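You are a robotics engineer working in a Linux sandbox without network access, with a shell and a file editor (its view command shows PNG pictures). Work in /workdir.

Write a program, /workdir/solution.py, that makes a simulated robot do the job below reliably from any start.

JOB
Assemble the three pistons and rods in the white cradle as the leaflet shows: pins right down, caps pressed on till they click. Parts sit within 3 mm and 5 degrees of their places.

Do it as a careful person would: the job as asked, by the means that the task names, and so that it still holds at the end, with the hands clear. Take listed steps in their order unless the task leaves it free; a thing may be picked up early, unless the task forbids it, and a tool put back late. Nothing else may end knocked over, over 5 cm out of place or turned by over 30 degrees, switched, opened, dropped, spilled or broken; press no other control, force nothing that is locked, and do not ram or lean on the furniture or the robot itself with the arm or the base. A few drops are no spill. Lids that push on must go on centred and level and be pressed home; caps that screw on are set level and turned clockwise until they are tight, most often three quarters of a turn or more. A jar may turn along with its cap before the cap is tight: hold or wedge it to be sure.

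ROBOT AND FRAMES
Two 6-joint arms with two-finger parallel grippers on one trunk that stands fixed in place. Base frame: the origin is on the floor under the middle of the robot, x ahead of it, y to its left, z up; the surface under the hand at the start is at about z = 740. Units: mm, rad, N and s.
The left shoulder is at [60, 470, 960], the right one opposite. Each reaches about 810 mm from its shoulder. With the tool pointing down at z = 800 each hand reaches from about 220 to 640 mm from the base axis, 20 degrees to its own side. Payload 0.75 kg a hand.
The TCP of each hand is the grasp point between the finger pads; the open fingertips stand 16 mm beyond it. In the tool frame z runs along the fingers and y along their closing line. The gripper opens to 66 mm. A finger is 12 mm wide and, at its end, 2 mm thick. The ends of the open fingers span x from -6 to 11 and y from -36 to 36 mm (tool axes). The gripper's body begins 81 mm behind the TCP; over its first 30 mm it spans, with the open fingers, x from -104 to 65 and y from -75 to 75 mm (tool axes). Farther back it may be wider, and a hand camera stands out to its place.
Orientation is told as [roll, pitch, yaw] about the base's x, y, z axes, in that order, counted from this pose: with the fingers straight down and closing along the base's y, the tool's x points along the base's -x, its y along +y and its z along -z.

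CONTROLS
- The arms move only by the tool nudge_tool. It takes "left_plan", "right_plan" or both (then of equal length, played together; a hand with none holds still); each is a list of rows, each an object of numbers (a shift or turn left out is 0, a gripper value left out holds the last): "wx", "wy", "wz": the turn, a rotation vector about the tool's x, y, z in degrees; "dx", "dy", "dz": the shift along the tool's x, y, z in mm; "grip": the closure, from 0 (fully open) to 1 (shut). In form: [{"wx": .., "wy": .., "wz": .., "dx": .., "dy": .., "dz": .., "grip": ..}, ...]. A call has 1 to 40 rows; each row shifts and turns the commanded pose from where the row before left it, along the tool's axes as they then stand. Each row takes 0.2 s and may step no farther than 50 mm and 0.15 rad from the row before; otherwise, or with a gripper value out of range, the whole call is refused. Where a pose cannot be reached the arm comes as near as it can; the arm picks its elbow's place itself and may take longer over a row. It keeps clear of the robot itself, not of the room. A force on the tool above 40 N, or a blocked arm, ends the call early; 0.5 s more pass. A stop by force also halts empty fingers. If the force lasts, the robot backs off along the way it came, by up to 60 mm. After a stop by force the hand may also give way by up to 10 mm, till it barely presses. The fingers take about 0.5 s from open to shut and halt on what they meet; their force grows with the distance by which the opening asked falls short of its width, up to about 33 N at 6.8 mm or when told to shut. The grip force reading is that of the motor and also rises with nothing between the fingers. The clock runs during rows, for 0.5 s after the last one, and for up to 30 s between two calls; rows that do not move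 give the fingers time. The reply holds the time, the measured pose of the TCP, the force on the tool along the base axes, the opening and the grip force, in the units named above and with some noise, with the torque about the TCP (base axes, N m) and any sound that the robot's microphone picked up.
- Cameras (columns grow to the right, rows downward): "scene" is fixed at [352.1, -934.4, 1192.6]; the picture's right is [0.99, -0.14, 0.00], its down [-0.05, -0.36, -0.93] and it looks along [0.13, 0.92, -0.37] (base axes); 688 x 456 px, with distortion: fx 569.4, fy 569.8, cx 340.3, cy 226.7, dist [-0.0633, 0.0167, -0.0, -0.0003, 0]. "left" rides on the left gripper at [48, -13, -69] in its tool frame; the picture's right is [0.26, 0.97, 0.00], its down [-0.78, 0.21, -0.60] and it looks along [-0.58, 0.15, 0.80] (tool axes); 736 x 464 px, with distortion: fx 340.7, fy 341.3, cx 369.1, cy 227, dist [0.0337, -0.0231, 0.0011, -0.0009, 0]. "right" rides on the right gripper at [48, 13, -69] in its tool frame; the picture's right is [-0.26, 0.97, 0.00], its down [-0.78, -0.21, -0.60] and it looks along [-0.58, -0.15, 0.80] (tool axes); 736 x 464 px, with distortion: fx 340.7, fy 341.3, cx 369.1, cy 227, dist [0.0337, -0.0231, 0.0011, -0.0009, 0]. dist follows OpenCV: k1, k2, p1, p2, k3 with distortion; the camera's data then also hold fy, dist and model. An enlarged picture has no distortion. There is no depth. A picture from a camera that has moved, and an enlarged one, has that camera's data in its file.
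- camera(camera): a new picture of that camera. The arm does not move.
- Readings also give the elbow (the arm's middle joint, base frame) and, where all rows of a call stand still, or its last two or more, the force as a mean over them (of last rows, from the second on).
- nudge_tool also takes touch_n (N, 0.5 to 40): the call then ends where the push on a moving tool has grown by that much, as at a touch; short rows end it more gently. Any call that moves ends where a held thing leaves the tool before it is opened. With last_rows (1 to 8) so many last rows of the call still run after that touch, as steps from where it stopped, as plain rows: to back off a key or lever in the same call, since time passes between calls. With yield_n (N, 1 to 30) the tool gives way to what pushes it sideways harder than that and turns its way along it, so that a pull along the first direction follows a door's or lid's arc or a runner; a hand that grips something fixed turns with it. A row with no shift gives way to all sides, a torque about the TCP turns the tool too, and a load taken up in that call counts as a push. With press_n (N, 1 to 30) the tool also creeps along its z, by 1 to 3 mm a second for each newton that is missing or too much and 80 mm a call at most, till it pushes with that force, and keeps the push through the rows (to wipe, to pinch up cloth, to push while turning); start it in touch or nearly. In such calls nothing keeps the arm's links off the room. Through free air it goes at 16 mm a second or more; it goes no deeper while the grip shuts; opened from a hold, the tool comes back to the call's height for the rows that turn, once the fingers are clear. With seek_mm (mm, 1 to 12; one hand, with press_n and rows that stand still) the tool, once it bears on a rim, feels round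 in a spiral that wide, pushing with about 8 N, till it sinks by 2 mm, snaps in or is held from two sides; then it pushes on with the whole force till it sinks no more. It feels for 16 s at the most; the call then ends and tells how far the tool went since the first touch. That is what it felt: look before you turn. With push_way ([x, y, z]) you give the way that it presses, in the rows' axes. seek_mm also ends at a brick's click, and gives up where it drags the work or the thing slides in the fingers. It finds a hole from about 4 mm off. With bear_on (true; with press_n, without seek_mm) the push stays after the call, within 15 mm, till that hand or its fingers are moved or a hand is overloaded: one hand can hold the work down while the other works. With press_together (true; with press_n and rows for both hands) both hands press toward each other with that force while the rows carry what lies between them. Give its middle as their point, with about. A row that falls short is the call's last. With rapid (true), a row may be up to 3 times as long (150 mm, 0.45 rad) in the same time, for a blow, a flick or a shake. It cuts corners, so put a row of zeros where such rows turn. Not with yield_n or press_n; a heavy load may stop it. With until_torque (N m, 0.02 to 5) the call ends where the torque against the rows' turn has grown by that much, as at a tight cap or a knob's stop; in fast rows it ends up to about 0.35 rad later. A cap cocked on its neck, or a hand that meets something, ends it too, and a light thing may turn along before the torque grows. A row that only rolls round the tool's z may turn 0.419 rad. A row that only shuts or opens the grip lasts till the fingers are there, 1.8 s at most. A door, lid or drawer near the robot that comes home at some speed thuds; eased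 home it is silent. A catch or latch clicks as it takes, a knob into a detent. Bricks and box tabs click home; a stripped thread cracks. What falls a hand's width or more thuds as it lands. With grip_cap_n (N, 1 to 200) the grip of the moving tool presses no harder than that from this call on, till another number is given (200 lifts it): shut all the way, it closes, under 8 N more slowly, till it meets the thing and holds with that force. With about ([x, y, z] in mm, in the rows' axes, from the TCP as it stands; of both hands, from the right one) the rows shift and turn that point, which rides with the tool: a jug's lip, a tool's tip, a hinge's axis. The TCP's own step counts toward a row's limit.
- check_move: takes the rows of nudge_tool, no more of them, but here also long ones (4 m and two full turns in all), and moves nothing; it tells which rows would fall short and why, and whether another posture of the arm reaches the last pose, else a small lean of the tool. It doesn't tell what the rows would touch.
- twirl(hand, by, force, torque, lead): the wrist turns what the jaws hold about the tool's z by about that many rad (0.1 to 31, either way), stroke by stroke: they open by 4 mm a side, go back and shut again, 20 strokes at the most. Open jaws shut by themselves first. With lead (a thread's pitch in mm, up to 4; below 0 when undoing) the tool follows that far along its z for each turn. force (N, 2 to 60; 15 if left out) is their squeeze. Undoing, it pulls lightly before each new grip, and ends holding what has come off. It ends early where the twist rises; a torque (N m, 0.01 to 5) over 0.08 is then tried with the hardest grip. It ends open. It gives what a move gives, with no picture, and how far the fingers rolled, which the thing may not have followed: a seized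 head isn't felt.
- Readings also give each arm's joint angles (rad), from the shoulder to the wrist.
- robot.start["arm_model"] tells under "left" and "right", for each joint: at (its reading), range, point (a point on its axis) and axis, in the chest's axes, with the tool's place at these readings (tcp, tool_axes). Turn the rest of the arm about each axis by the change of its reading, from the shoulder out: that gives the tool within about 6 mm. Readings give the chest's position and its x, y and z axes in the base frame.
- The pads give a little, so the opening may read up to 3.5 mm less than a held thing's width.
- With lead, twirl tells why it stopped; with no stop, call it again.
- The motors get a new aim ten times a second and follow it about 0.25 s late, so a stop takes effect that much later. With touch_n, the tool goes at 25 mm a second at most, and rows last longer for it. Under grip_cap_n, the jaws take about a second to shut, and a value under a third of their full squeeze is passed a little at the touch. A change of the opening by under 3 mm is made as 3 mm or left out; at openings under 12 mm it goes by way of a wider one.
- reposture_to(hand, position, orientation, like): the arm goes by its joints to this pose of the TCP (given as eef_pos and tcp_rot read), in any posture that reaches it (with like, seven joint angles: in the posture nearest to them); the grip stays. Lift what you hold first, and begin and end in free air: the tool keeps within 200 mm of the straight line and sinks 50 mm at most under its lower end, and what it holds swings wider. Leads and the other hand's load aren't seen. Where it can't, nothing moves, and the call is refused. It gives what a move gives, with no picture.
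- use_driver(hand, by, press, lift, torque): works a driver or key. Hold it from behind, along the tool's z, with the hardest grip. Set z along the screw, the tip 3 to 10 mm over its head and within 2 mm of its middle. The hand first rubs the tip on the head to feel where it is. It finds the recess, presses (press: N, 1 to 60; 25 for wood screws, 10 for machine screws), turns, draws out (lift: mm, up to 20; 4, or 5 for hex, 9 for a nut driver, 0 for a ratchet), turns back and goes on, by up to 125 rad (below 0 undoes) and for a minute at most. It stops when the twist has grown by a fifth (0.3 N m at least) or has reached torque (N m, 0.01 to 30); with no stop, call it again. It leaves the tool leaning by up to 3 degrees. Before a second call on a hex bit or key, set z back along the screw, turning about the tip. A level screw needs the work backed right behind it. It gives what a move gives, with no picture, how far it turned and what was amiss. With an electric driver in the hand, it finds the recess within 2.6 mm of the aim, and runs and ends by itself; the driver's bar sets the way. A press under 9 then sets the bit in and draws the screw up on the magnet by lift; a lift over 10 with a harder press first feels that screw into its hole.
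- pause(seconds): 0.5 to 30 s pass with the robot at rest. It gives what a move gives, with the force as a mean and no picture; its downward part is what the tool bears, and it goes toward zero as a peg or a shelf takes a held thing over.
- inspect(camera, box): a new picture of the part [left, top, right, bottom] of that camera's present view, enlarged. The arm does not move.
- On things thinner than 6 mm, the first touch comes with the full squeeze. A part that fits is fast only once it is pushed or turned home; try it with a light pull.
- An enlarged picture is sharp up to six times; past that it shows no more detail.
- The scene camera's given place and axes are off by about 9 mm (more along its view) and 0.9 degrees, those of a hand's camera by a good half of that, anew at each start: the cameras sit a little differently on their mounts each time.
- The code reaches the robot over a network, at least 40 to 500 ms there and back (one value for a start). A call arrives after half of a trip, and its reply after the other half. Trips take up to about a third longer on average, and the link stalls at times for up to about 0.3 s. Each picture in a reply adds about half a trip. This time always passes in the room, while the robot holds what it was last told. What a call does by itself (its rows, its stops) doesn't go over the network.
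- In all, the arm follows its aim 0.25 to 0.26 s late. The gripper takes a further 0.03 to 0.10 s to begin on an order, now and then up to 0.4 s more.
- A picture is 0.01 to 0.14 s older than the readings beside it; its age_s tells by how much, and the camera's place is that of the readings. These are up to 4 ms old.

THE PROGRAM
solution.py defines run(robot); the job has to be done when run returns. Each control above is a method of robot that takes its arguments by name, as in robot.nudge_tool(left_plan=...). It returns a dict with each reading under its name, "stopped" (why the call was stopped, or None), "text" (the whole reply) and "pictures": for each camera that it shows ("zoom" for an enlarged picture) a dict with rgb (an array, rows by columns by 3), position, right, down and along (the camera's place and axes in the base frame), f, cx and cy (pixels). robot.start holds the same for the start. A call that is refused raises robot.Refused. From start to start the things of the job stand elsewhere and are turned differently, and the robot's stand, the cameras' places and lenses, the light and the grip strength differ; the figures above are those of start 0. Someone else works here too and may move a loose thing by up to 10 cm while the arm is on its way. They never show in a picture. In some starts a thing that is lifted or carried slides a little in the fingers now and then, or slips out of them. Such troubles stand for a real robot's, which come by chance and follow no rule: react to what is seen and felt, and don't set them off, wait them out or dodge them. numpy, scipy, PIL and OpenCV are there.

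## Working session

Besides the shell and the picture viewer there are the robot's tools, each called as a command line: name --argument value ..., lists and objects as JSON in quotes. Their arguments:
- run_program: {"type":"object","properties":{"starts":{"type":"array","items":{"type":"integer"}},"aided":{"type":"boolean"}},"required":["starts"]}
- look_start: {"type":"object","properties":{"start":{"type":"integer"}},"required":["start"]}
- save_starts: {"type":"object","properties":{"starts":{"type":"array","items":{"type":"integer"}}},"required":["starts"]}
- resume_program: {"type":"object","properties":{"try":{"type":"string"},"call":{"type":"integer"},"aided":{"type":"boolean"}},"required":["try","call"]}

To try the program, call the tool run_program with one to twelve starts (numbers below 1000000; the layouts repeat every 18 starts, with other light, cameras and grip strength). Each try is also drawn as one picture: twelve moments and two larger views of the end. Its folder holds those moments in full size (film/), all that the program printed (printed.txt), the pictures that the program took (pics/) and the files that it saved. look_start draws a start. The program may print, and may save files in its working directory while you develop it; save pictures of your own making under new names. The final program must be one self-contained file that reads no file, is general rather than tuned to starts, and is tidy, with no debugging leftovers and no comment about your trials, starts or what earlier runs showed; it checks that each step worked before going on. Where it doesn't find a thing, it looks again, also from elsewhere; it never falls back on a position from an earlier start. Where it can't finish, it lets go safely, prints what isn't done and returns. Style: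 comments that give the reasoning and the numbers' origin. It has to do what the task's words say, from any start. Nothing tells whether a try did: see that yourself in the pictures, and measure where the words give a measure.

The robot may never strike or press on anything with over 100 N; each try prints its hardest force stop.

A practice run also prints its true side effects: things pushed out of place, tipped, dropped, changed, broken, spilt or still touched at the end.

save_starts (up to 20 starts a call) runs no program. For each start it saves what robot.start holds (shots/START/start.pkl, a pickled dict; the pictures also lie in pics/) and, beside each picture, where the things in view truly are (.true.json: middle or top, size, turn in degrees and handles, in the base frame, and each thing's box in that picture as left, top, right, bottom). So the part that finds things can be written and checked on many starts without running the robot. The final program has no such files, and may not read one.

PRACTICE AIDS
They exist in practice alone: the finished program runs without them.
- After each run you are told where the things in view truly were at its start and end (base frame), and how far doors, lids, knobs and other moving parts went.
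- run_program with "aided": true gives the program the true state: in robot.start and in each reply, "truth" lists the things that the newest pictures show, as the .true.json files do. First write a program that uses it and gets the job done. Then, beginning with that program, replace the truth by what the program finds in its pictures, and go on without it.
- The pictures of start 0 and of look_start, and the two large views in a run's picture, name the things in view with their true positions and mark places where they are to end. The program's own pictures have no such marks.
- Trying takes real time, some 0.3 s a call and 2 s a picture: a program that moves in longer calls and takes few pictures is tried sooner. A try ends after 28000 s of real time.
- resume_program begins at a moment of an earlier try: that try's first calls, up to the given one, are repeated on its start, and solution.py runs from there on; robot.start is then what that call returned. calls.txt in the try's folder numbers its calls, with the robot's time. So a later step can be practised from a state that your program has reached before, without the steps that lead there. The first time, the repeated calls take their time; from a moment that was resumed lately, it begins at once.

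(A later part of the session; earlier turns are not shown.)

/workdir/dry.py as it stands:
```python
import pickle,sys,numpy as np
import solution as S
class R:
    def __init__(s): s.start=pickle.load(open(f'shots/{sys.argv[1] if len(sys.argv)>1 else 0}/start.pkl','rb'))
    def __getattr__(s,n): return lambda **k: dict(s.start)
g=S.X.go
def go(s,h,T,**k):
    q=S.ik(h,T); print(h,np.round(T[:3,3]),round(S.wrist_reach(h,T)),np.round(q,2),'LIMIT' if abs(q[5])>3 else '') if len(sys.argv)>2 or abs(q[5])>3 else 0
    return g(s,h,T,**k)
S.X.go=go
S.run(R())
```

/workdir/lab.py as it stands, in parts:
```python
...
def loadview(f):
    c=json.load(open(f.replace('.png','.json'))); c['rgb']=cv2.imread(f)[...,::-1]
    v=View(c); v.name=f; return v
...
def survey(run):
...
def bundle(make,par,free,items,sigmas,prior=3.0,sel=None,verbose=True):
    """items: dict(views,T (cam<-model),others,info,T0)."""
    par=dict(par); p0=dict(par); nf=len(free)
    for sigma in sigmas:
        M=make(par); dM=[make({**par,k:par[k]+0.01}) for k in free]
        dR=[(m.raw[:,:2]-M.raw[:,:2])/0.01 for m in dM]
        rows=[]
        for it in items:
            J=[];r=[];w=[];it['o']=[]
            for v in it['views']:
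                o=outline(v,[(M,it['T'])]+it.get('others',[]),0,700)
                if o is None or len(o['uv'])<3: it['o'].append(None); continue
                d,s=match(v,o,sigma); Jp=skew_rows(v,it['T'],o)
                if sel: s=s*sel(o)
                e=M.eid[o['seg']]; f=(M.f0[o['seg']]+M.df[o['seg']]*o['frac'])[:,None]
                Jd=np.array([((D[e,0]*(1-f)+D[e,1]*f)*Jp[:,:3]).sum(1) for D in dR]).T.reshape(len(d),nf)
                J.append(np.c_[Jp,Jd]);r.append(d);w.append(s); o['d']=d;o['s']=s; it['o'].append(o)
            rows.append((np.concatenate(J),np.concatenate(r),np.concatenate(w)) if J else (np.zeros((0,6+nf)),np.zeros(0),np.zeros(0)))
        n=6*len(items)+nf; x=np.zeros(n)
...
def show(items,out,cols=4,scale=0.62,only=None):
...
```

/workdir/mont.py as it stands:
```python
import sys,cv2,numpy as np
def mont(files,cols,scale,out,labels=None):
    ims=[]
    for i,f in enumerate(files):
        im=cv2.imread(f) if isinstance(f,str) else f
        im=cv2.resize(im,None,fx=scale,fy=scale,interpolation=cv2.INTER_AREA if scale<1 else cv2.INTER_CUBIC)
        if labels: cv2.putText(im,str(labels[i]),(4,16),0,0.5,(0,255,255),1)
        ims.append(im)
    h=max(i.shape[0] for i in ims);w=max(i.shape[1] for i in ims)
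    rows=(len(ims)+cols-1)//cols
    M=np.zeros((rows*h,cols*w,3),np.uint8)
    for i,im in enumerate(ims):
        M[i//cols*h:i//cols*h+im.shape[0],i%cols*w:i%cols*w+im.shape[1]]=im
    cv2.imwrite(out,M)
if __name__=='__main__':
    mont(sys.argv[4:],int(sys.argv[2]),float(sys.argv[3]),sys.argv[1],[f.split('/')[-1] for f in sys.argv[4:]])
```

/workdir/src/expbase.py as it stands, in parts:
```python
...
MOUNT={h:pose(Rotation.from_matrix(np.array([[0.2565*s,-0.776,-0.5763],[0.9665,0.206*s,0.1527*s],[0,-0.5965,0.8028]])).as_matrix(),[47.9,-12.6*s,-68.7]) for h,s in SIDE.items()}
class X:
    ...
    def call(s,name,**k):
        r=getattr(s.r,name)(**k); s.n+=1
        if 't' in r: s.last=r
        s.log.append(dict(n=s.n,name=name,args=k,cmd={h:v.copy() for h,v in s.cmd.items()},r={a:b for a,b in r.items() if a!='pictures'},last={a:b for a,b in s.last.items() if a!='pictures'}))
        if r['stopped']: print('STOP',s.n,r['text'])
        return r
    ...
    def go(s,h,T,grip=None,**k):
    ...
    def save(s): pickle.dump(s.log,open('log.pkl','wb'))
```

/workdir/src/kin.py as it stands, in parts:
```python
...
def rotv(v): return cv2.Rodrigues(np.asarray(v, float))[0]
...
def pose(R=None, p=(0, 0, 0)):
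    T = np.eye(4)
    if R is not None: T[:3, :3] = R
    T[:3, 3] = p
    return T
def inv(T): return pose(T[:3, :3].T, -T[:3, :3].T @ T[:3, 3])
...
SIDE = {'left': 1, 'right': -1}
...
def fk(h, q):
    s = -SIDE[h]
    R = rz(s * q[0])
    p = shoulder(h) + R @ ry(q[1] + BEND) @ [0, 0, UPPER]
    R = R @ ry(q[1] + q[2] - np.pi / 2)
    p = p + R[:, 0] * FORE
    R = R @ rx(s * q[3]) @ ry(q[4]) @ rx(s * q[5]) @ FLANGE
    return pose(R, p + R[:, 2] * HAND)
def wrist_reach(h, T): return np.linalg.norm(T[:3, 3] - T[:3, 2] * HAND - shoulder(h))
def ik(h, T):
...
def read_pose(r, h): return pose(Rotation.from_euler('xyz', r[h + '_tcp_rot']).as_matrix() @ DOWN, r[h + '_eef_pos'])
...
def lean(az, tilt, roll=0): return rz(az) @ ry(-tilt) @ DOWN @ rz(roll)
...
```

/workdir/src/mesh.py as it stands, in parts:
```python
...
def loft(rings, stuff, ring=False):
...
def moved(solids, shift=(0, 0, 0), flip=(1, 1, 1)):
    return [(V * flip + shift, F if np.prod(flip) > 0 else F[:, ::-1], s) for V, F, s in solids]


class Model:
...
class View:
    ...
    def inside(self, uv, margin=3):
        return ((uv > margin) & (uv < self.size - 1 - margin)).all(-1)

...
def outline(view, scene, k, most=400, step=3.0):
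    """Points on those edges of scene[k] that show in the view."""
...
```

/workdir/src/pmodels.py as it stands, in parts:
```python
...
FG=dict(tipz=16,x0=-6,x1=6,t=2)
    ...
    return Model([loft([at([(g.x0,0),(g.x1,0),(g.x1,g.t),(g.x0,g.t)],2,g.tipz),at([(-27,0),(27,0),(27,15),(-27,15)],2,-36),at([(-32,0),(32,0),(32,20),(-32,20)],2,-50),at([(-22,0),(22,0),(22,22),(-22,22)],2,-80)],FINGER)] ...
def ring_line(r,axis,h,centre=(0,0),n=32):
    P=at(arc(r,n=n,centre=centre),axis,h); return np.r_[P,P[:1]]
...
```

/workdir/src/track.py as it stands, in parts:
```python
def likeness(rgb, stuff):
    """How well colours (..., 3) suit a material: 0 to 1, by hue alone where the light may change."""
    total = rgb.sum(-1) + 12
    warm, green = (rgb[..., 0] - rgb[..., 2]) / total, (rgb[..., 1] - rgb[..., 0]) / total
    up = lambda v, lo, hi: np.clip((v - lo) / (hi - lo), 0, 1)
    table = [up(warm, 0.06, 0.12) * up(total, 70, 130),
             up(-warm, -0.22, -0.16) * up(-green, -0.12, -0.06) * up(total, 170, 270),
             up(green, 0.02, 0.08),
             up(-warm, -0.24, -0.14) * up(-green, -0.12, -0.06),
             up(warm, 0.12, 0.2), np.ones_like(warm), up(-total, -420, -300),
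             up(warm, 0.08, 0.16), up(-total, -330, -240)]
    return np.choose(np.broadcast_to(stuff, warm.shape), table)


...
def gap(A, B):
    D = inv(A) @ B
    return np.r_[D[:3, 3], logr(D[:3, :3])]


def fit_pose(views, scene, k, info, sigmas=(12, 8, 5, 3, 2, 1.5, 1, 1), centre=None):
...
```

View /workdir/viz/m1.png

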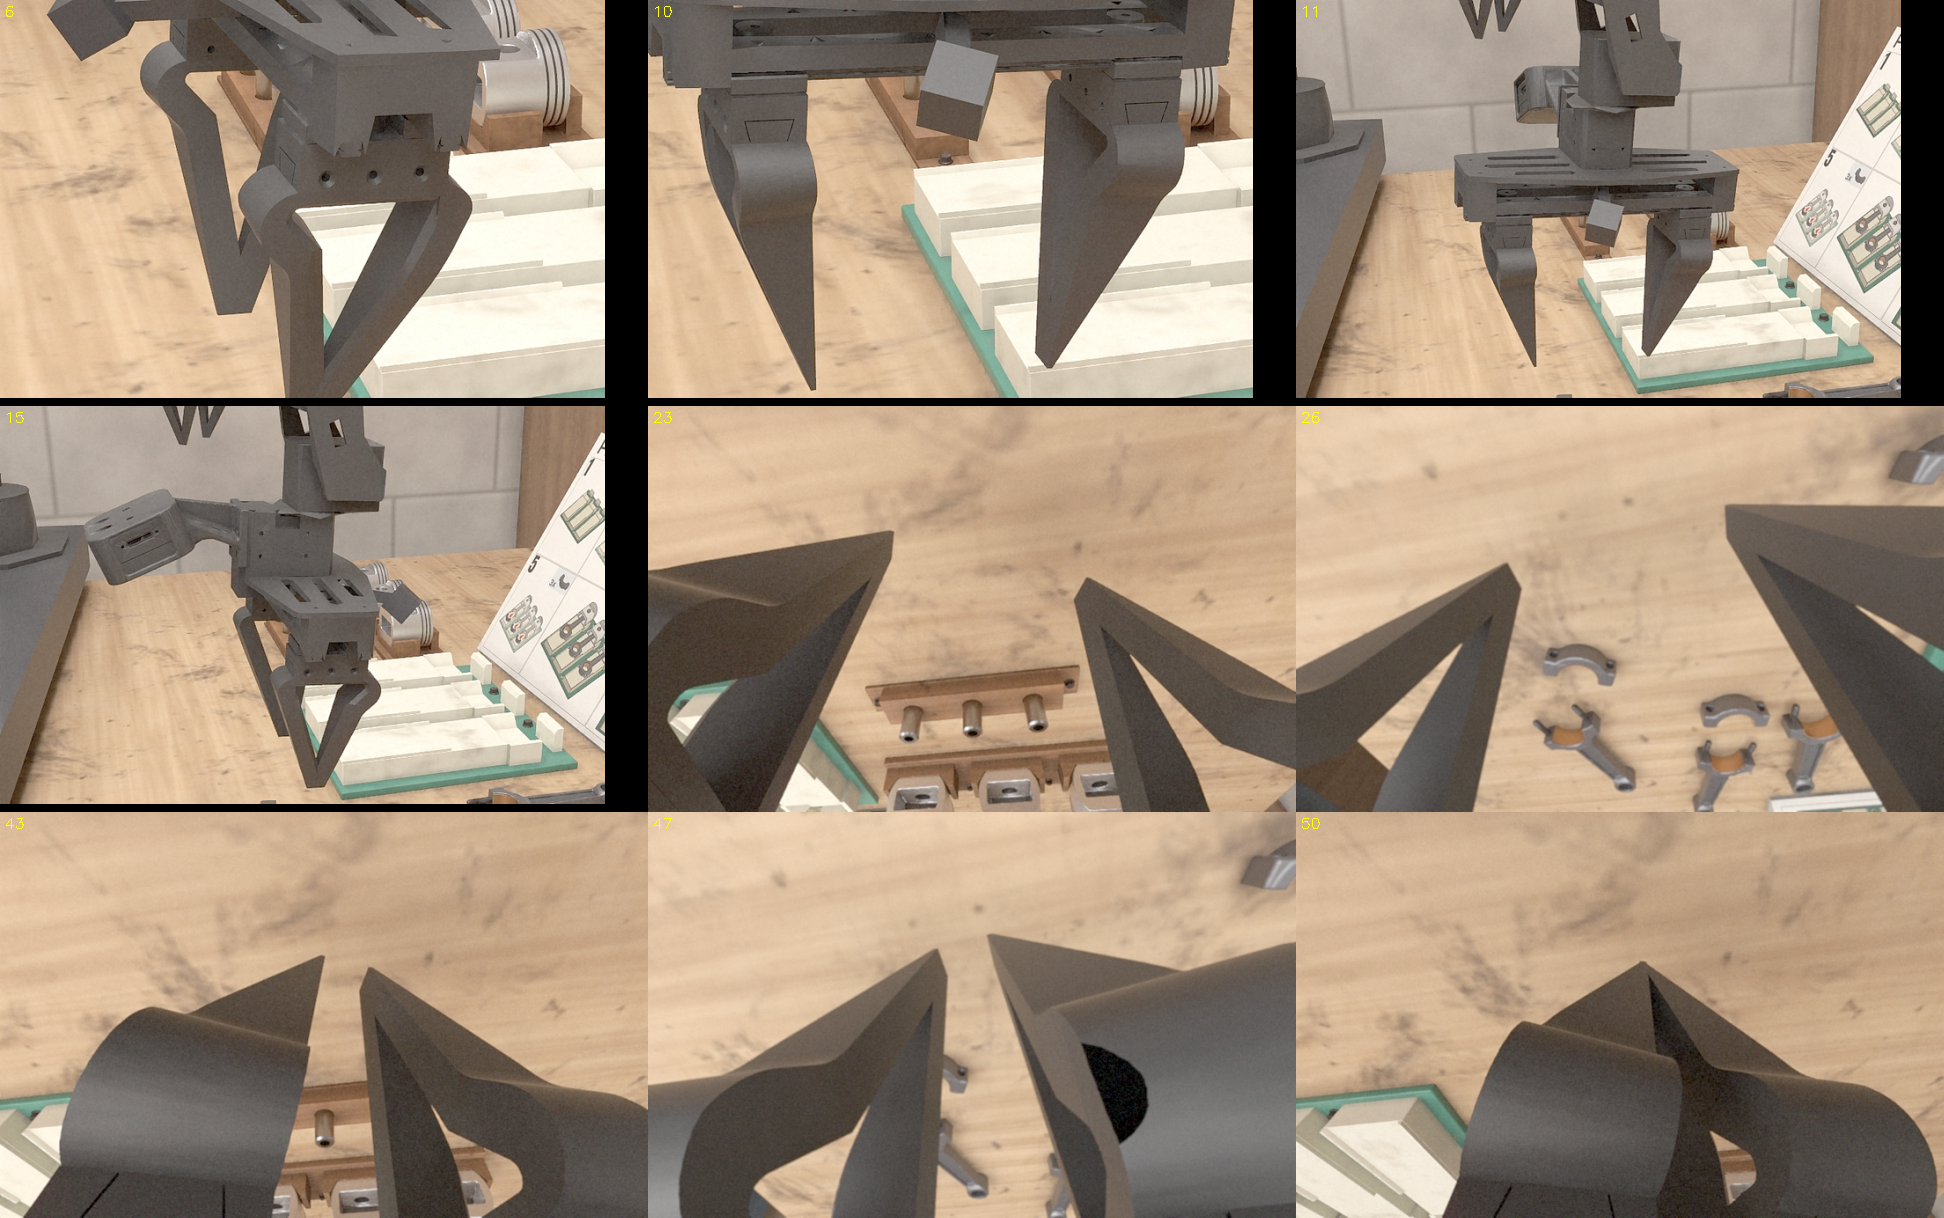

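```bash
cd /workdir; python3 - <<'E'
s=open('lab.py').read()
s=s.replace("""        M=make(par); dM=[make({**par,k:par[k]+0.01}) for k in free]
        dR=[(m.raw[:,:2]-M.raw[:,:2])/0.01 for m in dM]
""","""        cache={}
        def get(v):
            a=getattr(v,'arg',())
            if a not in cache:
                M=make(par,*a); cache[a]=(M,[(make({**par,k:par[k]+1e-4},*a).raw[:,:2]-M.raw[:,:2])/1e-4 for k in free])
            return cache[a]
""").replace("""                o=outline(v,[(M,it['T'])]+it.get""","""                M,dR=get(v)
                o=outline(v,[(M,it['T'])]+it.get""")
open('lab.py','w').write(s)
s=open('src/pmodels.py').read()
a=s.index('FG=dict'); b=s.index('def ring_line')
s=s[:a]+'''FG=dict(tipz=16,xa=6,xb=-6,x1=19,z1=-27,x2=29,z2=-36,x2b=32,z2b=-43,x2c=29,z2c=-50,x3=20,z3=-54,x4=-30,z4=-40,x5=-24,z5=-52,xv=0,zv=2,x6=12,z6=-28,x7=23,z7=-42,x8=-21,z8=-42,t0=2,ts=0.33,tm=18,y0=0)
def finger_solids(g):
    prof=[(g.xb,g.tipz),(g.xa,g.tipz),(g.x1,g.z1),(g.x2,g.z2),(g.x2b,g.z2b),(g.x2c,g.z2c),(g.x3,g.z3),(g.x3,g.z3+6),(g.x7,g.z7),(g.x6,g.z6),(g.xv,g.zv),(g.x8,g.z8),(g.x8,g.z5),(g.x5,g.z5),(g.x4,g.z4)]
    inner=at(prof,1,g.y0); outer=inner.copy(); outer[:,1]=np.minimum(g.t0+g.ts*(g.tipz-inner[:,2]),g.tm)
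    return [loft([inner,outer],FINGER),box(-22,20,0,18,-81,-50,FINGER)]
def finger_model(p,w):
    S=moved(finger_solids(type('P',(),p)),(0,w/2,0))
    return Model(S+moved(S,flip=(1,-1,1)))
'''+s[b:]
open('src/pmodels.py','w').write(s)
E
cat > t5.py <<'E'
from lab import *
vs=survey('runs/008_start0')
items=[]
for h in SIDE:
    g=[v for v in vs if v.cam==h]
    for v in g: v.arg=(max(v.e['last'][h+'_gripper_width'],0.01),)
    items.append(dict(views=g,T=inv(MOUNT[h]),info=np.diag([1/4**2]*3+[1/0.01**2]*3)))
for n in (6,10,14):
    g=[v for v in vs if v.n in (n,n+1)]
    for v in g: v.arg=(66.,)
    T=inv(g[0].read)@read_pose(g[0].e['last'],'right')
    best=(-1,None)
    for a in (-.03,0,.03):
      for b in (-.03,0,.03):
        T1,H,q=fit_pose(g,[(finger_model(FG,66),pose(rotv([a,b,0]))@T)],0,np.diag([1/10**2]*3+[1/0.05**2]*3),(24,16,12,8,6,4))
        if q>best[0]: best=(q,T1)
    items.append(dict(views=g,T=best[1],info=np.diag([1/10**2]*3+[1/0.05**2]*3)))
sil=lambda o:(o['stuff'][:,0]!=o['stuff'][:,1])*(o['P'][:,2]>-54)
free=[k for k in FG if k not in('tipz','xa','y0')]
P=bundle(finger_model,FG,free,items,(30,24,20,16,12,10,8,6,6,4,4,3,2),prior=1.5,sel=sil)
P=bundle(finger_model,P,free+['y0'],items,(6,4,3,2,2,1.5,1),prior=1.5,sel=sil)
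for h,it in zip(SIDE,items): print(h,gap(MOUNT[h],inv(it['T']))*[1,1,1,57.3,57.3,57.3])
for it in items[2:]: print(gap(read_pose(it['views'][0].e['last'],'right'),it['views'][0].read@it['T'])*[1,1,1,57.3,57.3,57.3])
pickle.dump((P,[it['T'] for it in items]),open('fg.pkl','wb'))
show(items,'viz/m1.png',only=(6,10,14,23,26,33,37,40,43,47,50,54))
E
python3 - <<'E'
s=open('/workdir/src/track.py').read()
s=s.replace("table = [up(warm, 0.06, 0.12) * up(total, 70, 130),","table = [up(total, 90, 170) * (0.5 + 0.5 * up(warm, 0.06, 0.12)),")
open('/workdir/src/track.py','w').write(s)
E
python3 t5.py
```

```text
xb=-5.92(1.02), x1=19.19(0.61), z1=-27.60(0.99), x2=26.78(0.91), z2=-37.63(1.18), x2b=30.88(0.61), z2b=-43.64(0.82), x2c=29.03(0.65), z2c=-49.73(0.70), x3=20.01(0.87), z3=-54.02(0.91), x4=-30.35(0.77), z4=-39.76(1.06), x5=-24.03(1.35), z5=-51.99(1.39), xv=0.08(0.72), zv=1.82(1.10), x6=11.76(0.75), z6=-28.09(1.27), x7=22.94(0.99), z7=-42.02(1.23), x8=-20.32(0.87), z8=-42.26(1.32), t0=3.84(0.59), ts=0.45(0.06), tm=19.25(0.33)
inl [(23, 0.06), (26, 0.02), (6, 0.08), (10, 0.14), (14, 0.11)]
xb=-5.71(0.68), x1=17.28(0.37), z1=-28.82(0.47), x2=25.73(0.96), z2=-38.48(1.13), x2b=30.07(0.50), z2b=-44.23(0.66), x2c=28.75(0.53), z2c=-49.82(0.49), x3=19.74(0.44), z3=-53.69(0.30), x4=-30.28(0.66), z4=-39.52(0.76), x5=-24.02(1.21), z5=-51.97(1.39), xv=-0.35(0.53), zv=1.72(0.95), x6=10.42(0.64), z6=-28.77(1.00), x7=22.83(0.93), z7=-42.05(1.11), x8=-20.16(0.72), z8=-42.36(1.19), t0=5.47(0.44), ts=0.42(0.03), tm=20.79(0.25), y0=0.64(0.14)
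inl [(23, 0.1), (26, 0.06), (6, 0.1), (10, 0.13), (14, 0.11)]
left [-4.7  -3.88  5.83 -0.36 -0.49  0.47]
right [ 0.88  3.84  4.84 -0.42  0.1   0.57]
[ 6.67 -0.59 -1.27  0.37  2.14 -4.54]
[-1.2   3.31 -6.15  1.62  0.34  3.22]
[-0.01  0.37 -4.66  2.64 -0.13 -2.38]
```

View /workdir/viz/m1.png

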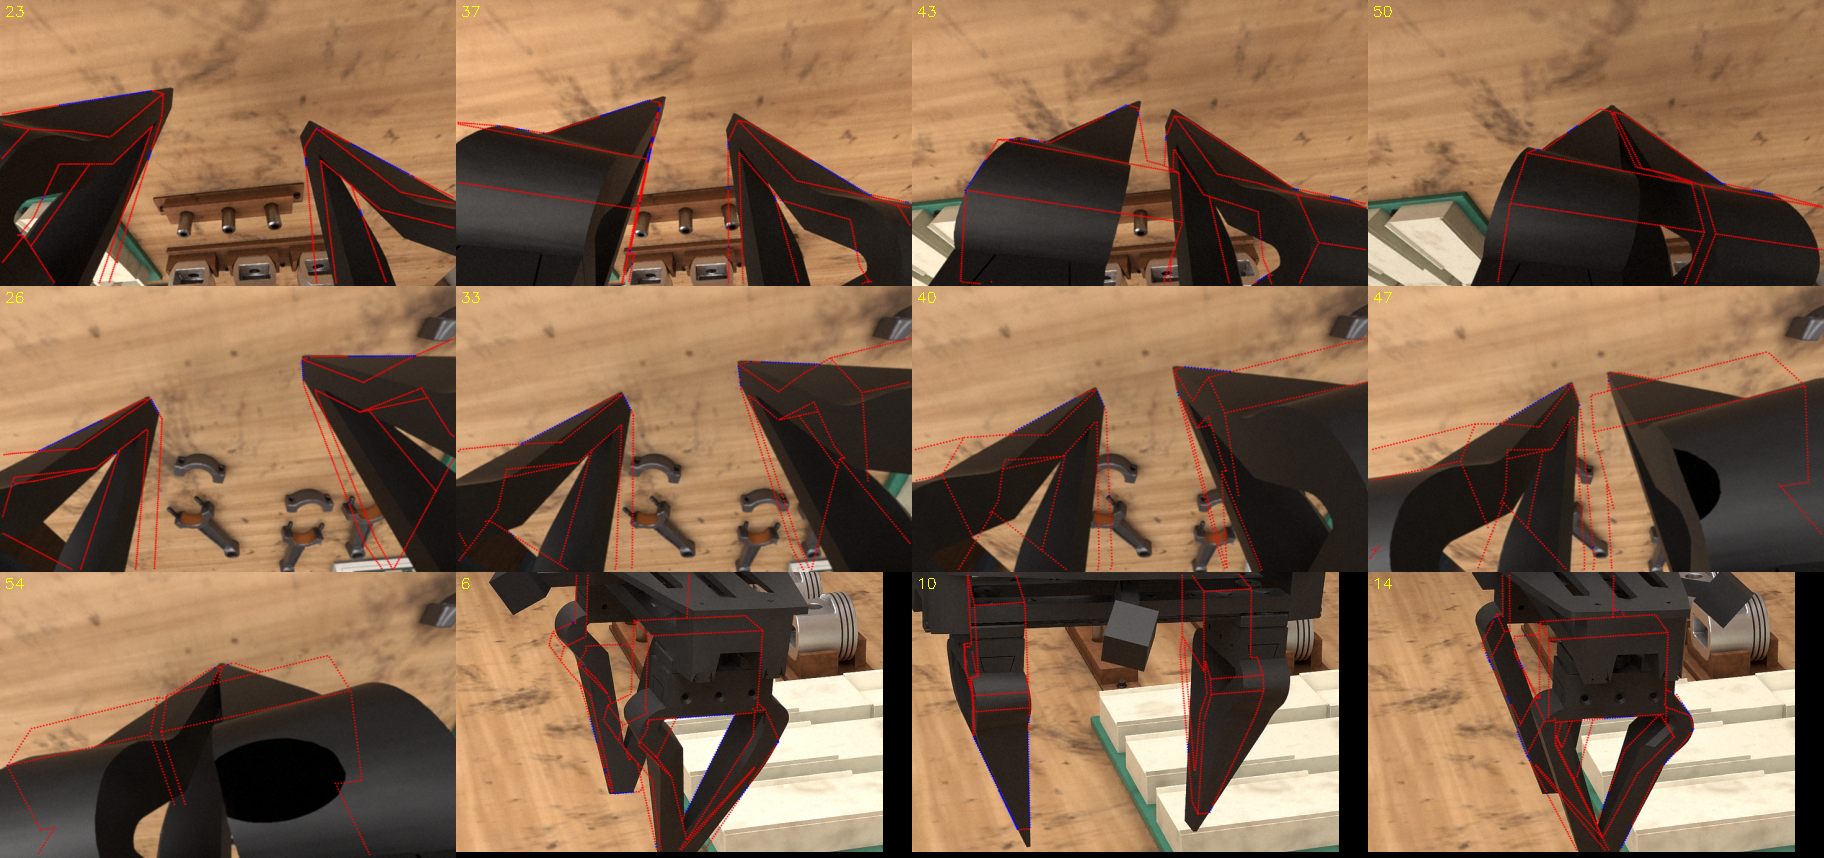

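```bash
cd /workdir; python3 - <<'E'
s=open('src/pmodels.py').read()
s=s.replace("t0=2,ts=0.33,tm=18,y0=0)","t0=2,ts=33,tm=20,y0=0,toe=4)").replace("xa=6,xb=-6","xa=9,xb=-3")
s=s.replace("inner=at(prof,1,g.y0); outer=inner.copy(); outer[:,1]=np.minimum(g.t0+g.ts*(g.tipz-inner[:,2]),g.tm)","inner=at(prof,1,g.y0); inner[:,1]+=g.toe/100*(g.tipz-inner[:,2]); outer=inner.copy(); outer[:,1]=np.minimum(g.t0+g.ts/100*(g.tipz-inner[:,2]),g.tm)")
s=s.replace("box(-22,20,0,18,-81,-50,FINGER)","box(g.x5,g.x3,4,18,-81,g.z5+2,FINGER)")
open('src/pmodels.py','w').write(s)
E
cat > t5.py <<'E'
from lab import *
import lab
vs=survey('runs/008_start0')
def sdf(v,thr=None):
    I=v.smooth; warm=(I[...,0]-I[...,2]); tot=I.sum(2)
    m=((tot<150)|((tot<330)&(warm<12))&(I[...,1]<I[...,0]+8)).astype(np.uint8)
    m=cv2.morphologyEx(m,cv2.MORPH_OPEN,np.ones((3,3)))
    n,lb,st,_=cv2.connectedComponentsWithStats(m); m=np.isin(lb,np.flatnonzero(st[:,4]>8000)[1:]).astype(np.uint8)
    v.sdf=cv2.distanceTransform(1-m,cv2.DIST_L2,5)-cv2.distanceTransform(m,cv2.DIST_L2,5)
def match2(v,o,sigma):
    d=cv2.remap(v.sdf,o['uv'][None,:,0].astype('f'),o['uv'][None,:,1].astype('f'),cv2.INTER_LINEAR)[0]
    sg=np.where(o['stuff'][:,0]==FINGER,1,-1)
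    return -d*sg,v.inside(o['uv'],12)*1.0
items=[]
pri=np.diag([1/3**2]*3+[1/0.006**2]*3)
for h in SIDE:
    g=[v for v in vs if v.cam==h]
    for v in g: v.arg=(max(v.e['last'][h+'_gripper_width'],0.01),)
    items.append(dict(views=g,T=inv(MOUNT[h]),info=pri,h=h))
for s in range(1,18):
    for h in SIDE:
        v=loadview(f'shots/{s}/pics/000_{h}.png'); v.n=100+s; v.arg=(66.,)
        items.append(dict(views=[v],T=inv(MOUNT[h]),info=pri,h=h))
for it in items:
    for v in it['views']: sdf(v)
sil=lambda o:(o['stuff'][:,0]!=o['stuff'][:,1])*(o['P'][:,2]>-54)
free=[k for k in FG if k not in('y0','x3','z3','x5')]
m0=lab.match; lab.match=match2
P=bundle(finger_model,FG,free,items,(30,20,20,12,12,8,8,6,6,4,4,3,3),prior=3,sel=sil)
lab.match=m0
P=bundle(finger_model,P,free+['y0'],items,(3,2,2,1.5,1,1),prior=1.5,sel=sil)
G=np.array([gap(MOUNT[it['h']],inv(it['T']))*[1,1,1,57.3,57.3,57.3] for it in items]); print(G[:6],G.mean(0),G.std(0))
pickle.dump((P,[it['T'] for it in items]),open('fg.pkl','wb'))
show(items,'viz/m1.png',only=(23,26,33,37,40,43,47,50,101,102))
E
time python3 t5.py
```

```text
tipz=15.34(0.55), xa=8.80(0.48), xb=-0.28(0.47), x1=18.20(0.72), z1=-27.17(2.64), x2=20.40(0.77), z2=-37.69(2.94), x2b=27.66(0.84), z2b=-45.71(1.04), x2c=28.95(0.83), z2c=-50.64(0.91), x4=-21.61(1.11), z4=-43.51(2.41), z5=-51.69(0.48), xv=2.43(0.64), zv=2.13(1.49), x6=8.58(0.72), z6=-28.66(2.95), x7=11.78(0.47), z7=-44.82(0.50), x8=-12.40(0.65), z8=-43.42(1.98), t0=2.56(0.57), ts=38.89(1.62), tm=24.71(0.53), toe=9.67(0.39)
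inl [(23, 0.17), (26, 0.11), (101, 0.33), (101, 0.2), (102, 0.24), (102, 0.28), (103, 0.12), (103, 0.2), (104, 0.33), (104, 0.07), (105, 0.31), (105, 0.23), (106, 0.21), (106, 0.12), (107, 0.27), (107, 0.06), (108, 0.24), (108, 0.2), (109, 0.26), (109, 0.3), (110, 0.18), (110, 0.23), (111, 0.15), (111, 0.05), (112, 0.26), (112, 0.33), (113, 0.36), (113, 0.22), (114, 0.31), (114, 0.24), (115, 0.16), (115, 0.17), (116, 0.17), (116, 0.31), (117, 0.25), (117, 0.2)]
tipz=15.59(0.44), xa=9.12(0.33), xb=-0.66(0.34), x1=18.02(0.42), z1=-27.34(1.41), x2=20.09(0.44), z2=-37.76(1.47), x2b=27.44(0.41), z2b=-45.59(0.53), x2c=29.13(0.57), z2c=-50.90(0.53), x4=-21.86(0.57), z4=-43.86(1.20), z5=-52.01(0.41), xv=2.37(0.37), zv=2.53(0.70), x6=8.31(0.42), z6=-28.70(1.47), x7=11.47(0.31), z7=-44.89(0.39), x8=-12.14(0.35), z8=-43.70(0.94), t0=2.22(0.26), ts=41.62(0.83), tm=24.84(0.25), toe=9.76(0.24), y0=0.01(0.09)
inl [(23, 0.27), (26, 0.32), (101, 0.42), (101, 0.35), (102, 0.42), (102, 0.41), (103, 0.23), (103, 0.36), (104, 0.45), (104, 0.17), (105, 0.42), (105, 0.35), (106, 0.47), (106, 0.16), (107, 0.43), (107, 0.14), (108, 0.41), (108, 0.36), (109, 0.39), (109, 0.42), (110, 0.37), (110, 0.39), (111, 0.36), (111, 0.08), (112, 0.44), (112, 0.46), (113, 0.45), (113, 0.35), (114, 0.44), (114, 0.35), (115, 0.39), (115, 0.39), (116, 0.44), (116, 0.46), (117, 0.38), (117, 0.43)]
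[[-5.26 -1.45 -5.59 -0.04 -0.13  0.29]
 [ 0.49  2.94  5.43  0.15  0.03  0.52]
 [ 1.43  1.26 -1.36 -0.13  0.1  -0.14]
 [ 2.97  3.3  -3.65  0.09 -0.14 -0.28]
 [-0.97 -2.09 -0.66  0.3   0.08 -0.33]
 [ 4.17 -1.29  1.91  0.2   0.08  0.03]] [-0.44 -0.37 -0.18  0.01  0.01  0.04] [3.01 2.55 3.48 0.14 0.11 0.25]
real	0m20.618s
user	0m35.185s
sys	0m0.507s
```

View /workdir/viz/m1.png

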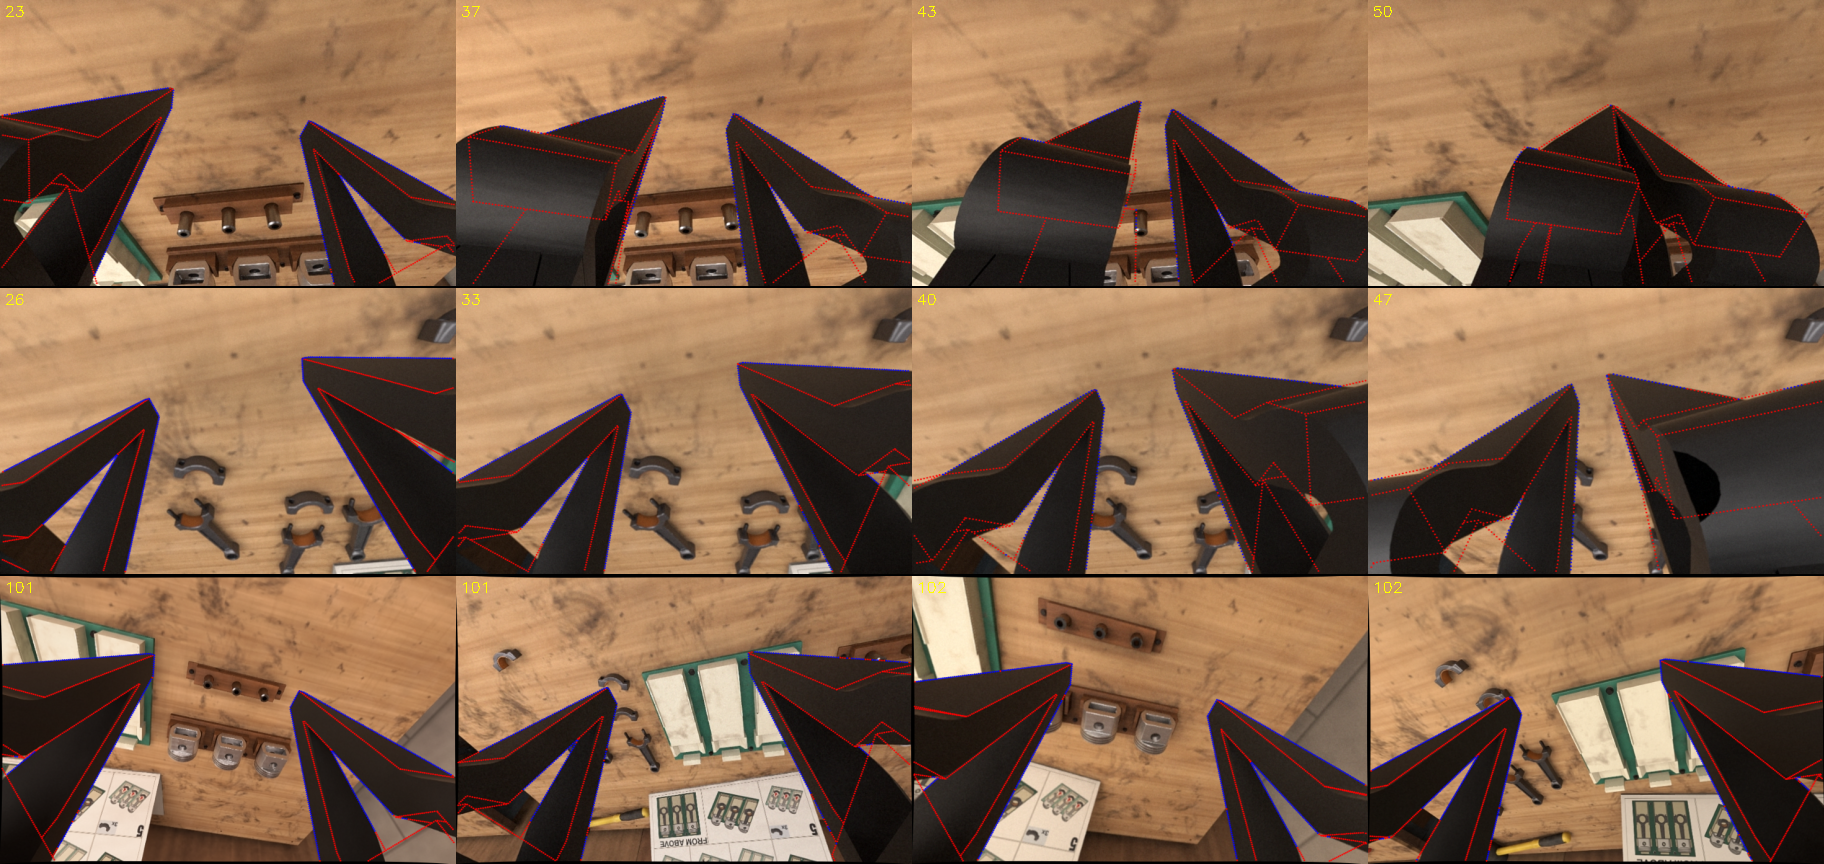

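```bash
cd /workdir
cat > exp.py <<'E'
def run(robot):
    x=X(robot)
    full=lambda h:x.call('inspect',camera=h,box=[0,0,736,464])
    x.go('left',pose(lean(-0.5,0.0,0),[350,450,1000]))
    h='right'
    T=pose(lean(0.5,0.35,0),[480,-40,860]); x.go(h,T); q0=ik(h,T)
    for j in range(6):
        for d in (15,30,45,60,45,30,15,0,-15,-30,-15,0):
            q=q0.copy(); q[j]+=d/1000; x.go(h,fk(h,q)); full(h)
    for h in ('right','left'):
        s=SIDE[h]
        for p,az,t,r in (([400,40,900],.0,0,0),([400,60,840],.6,0.1,0),([440,30,870],.3,.5,0),([500,0,860],.6,.7,0),([560,10,850],.7,.9,0),([600,60,850],.6,.8,0),([540,90,850],.0,.3,0),([520,60,880],.6,.5,.6),([520,60,880],.6,.5,-.6),([500,100,900],.6,.3,1.5),([600,60,900],.6,.7,2.6),([560,0,900],.7,.8,2.6),([500,100,880],.6,.3,1.5),([440,30,870],.3,.5,0),([400,40,900],.0,0,0)):
            T=pose(lean(-s*az,t,s*r),[p[0],p[1]*s,p[2]])
            while wrist_reach(h,T)>596: T[:2,3]+=[-3,3*s]
            x.go(h,T); full(h)
        x.go(h,pose(lean(0,0.0,0),[350,450*s,1000]))
    x.save()
E
cat src/kin.py src/expbase.py exp.py > solution.py; python3 dry.py 0
```

```text
(no output)
```

run_program --starts '[0,11,4]'

```text
start 0: the program ran to its end; ended at 194 s after 210 calls; force stops 0; side effects: none; picture: runs/009_start0/film.png
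truly, at the start (base frame, mm): piston middle [571.0, 422.0, 779.0], turned -83.0 degrees; connecting rod middle [641.0, -169.0, 748.0], turned -83.0 degrees; gudgeon pin middle [445.0, 344.0, 763.0], turned -83.0 degrees; piston middle [582.0, 332.0, 779.0], turned -83.0 degrees; connecting rod middle [696.0, -252.0, 748.0], turned -97.0 degrees; gudgeon pin middle [451.0, 296.0, 763.0], turned -83.0 degrees; piston middle [593.0, 243.0, 779.0], turned -83.0 degrees; connecting rod middle [640.0, -374.0, 748.0], turned -62.0 degrees; gudgeon pin middle [457.0, 249.0, 763.0], turned -83.0 degrees; big-end cap middle [388.0, -166.0, 748.0], turned -94.0 degrees; big-end cap middle [579.0, -249.0, 748.0], turned -90.0 degrees; big-end cap middle [518.0, -374.0, 748.0], turned -107.0 degrees
truly, at the end (base frame, mm): piston middle [571.0, 422.0, 779.0], turned -83.0 degrees; connecting rod middle [641.0, -169.0, 748.0], turned -83.0 degrees; gudgeon pin middle [445.0, 344.0, 763.0], turned -83.0 degrees; piston middle [582.0, 332.0, 779.0], turned -83.0 degrees; connecting rod middle [696.0, -252.0, 748.0], turned -97.0 degrees; gudgeon pin middle [451.0, 296.0, 763.0], turned -83.0 degrees; piston middle [593.0, 243.0, 779.0], turned -83.0 degrees; connecting rod middle [640.0, -374.0, 748.0], turned -62.0 degrees; gudgeon pin middle [457.0, 249.0, 763.0], turned -83.0 degrees; big-end cap middle [388.0, -166.0, 748.0], turned -94.0 degrees; big-end cap middle [579.0, -249.0, 748.0], turned -90.0 degrees; big-end cap middle [518.0, -374.0, 748.0], turned -107.0 degrees

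start 11: the program ran to its end; ended at 192 s after 210 calls; force stops 0; side effects: none; picture: runs/009_start11/film.png
truly, at the start (base frame, mm): piston middle [627.0, 345.0, 779.0], turned -90.0 degrees; connecting rod middle [674.0, -246.0, 748.0], turned -80.0 degrees; gudgeon pin middle [492.0, 285.0, 763.0], turned -90.0 degrees; piston middle [626.0, 255.0, 779.0], turned -90.0 degrees; connecting rod middle [595.0, -347.0, 748.0], turned -87.0 degrees; gudgeon pin middle [492.0, 237.0, 763.0], turned -90.0 degrees; piston middle [625.0, 165.0, 779.0], turned -90.0 degrees; connecting rod middle [583.0, -432.0, 748.0], turned -87.0 degrees; gudgeon pin middle [491.0, 189.0, 763.0], turned -90.0 degrees; big-end cap middle [411.0, -244.0, 748.0], turned -78.0 degrees; big-end cap middle [418.0, -360.0, 748.0], turned -67.0 degrees; big-end cap middle [468.0, -465.0, 748.0], turned -71.0 degrees
truly, at the end (base frame, mm): piston middle [627.0, 345.0, 779.0], turned -90.0 degrees; connecting rod middle [674.0, -246.0, 748.0], turned -80.0 degrees; gudgeon pin middle [492.0, 285.0, 763.0], turned -90.0 degrees; piston middle [626.0, 255.0, 779.0], turned -90.0 degrees; connecting rod middle [595.0, -347.0, 748.0], turned -87.0 degrees; gudgeon pin middle [492.0, 237.0, 763.0], turned -90.0 degrees; piston middle [625.0, 165.0, 779.0], turned -90.0 degrees; connecting rod middle [583.0, -432.0, 748.0], turned -87.0 degrees; gudgeon pin middle [491.0, 189.0, 763.0], turned -90.0 degrees; big-end cap middle [411.0, -244.0, 748.0], turned -78.0 degrees; big-end cap middle [418.0, -360.0, 748.0], turned -67.0 degrees; big-end cap middle [468.0, -465.0, 748.0], turned -71.0 degrees

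start 4: the program ran to its end; ended at 259 s after 210 calls; force stops 0; side effects: none; picture: runs/009_start4/film.png
truly, at the start (base frame, mm): piston middle [594.0, 374.0, 779.0], turned -85.0 degrees; connecting rod middle [689.0, -226.0, 748.0], turned -84.0 degrees; gudgeon pin middle [465.0, 301.0, 763.0], turned -85.0 degrees; piston middle [601.0, 284.0, 779.0], turned -85.0 degrees; connecting rod middle [634.0, -316.0, 748.0], turned -90.0 degrees; gudgeon pin middle [469.0, 253.0, 763.0], turned -85.0 degrees; piston middle [609.0, 194.0, 779.0], turned -85.0 degrees; connecting rod middle [665.0, -447.0, 748.0], turned -89.0 degrees; gudgeon pin middle [473.0, 205.0, 763.0], turned -85.0 degrees; big-end cap middle [400.0, -168.0, 748.0], turned -108.0 degrees; big-end cap middle [515.0, -319.0, 748.0], turned -51.0 degrees; big-end cap middle [459.0, -318.0, 748.0], turned -83.0 degrees
truly, at the end (base frame, mm): piston middle [594.0, 374.0, 779.0], turned -85.0 degrees; connecting rod middle [689.0, -226.0, 748.0], turned -84.0 degrees; gudgeon pin middle [465.0, 301.0, 763.0], turned -85.0 degrees; piston middle [601.0, 284.0, 779.0], turned -85.0 degrees; connecting rod middle [634.0, -316.0, 748.0], turned -90.0 degrees; gudgeon pin middle [469.0, 253.0, 763.0], turned -85.0 degrees; piston middle [609.0, 194.0, 779.0], turned -85.0 degrees; connecting rod middle [665.0, -447.0, 748.0], turned -89.0 degrees; gudgeon pin middle [473.0, 205.0, 763.0], turned -85.0 degrees; big-end cap middle [400.0, -168.0, 748.0], turned -108.0 degrees; big-end cap middle [515.0, -319.0, 748.0], turned -51.0 degrees; big-end cap middle [459.0, -318.0, 748.0], turned -83.0 degrees
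```

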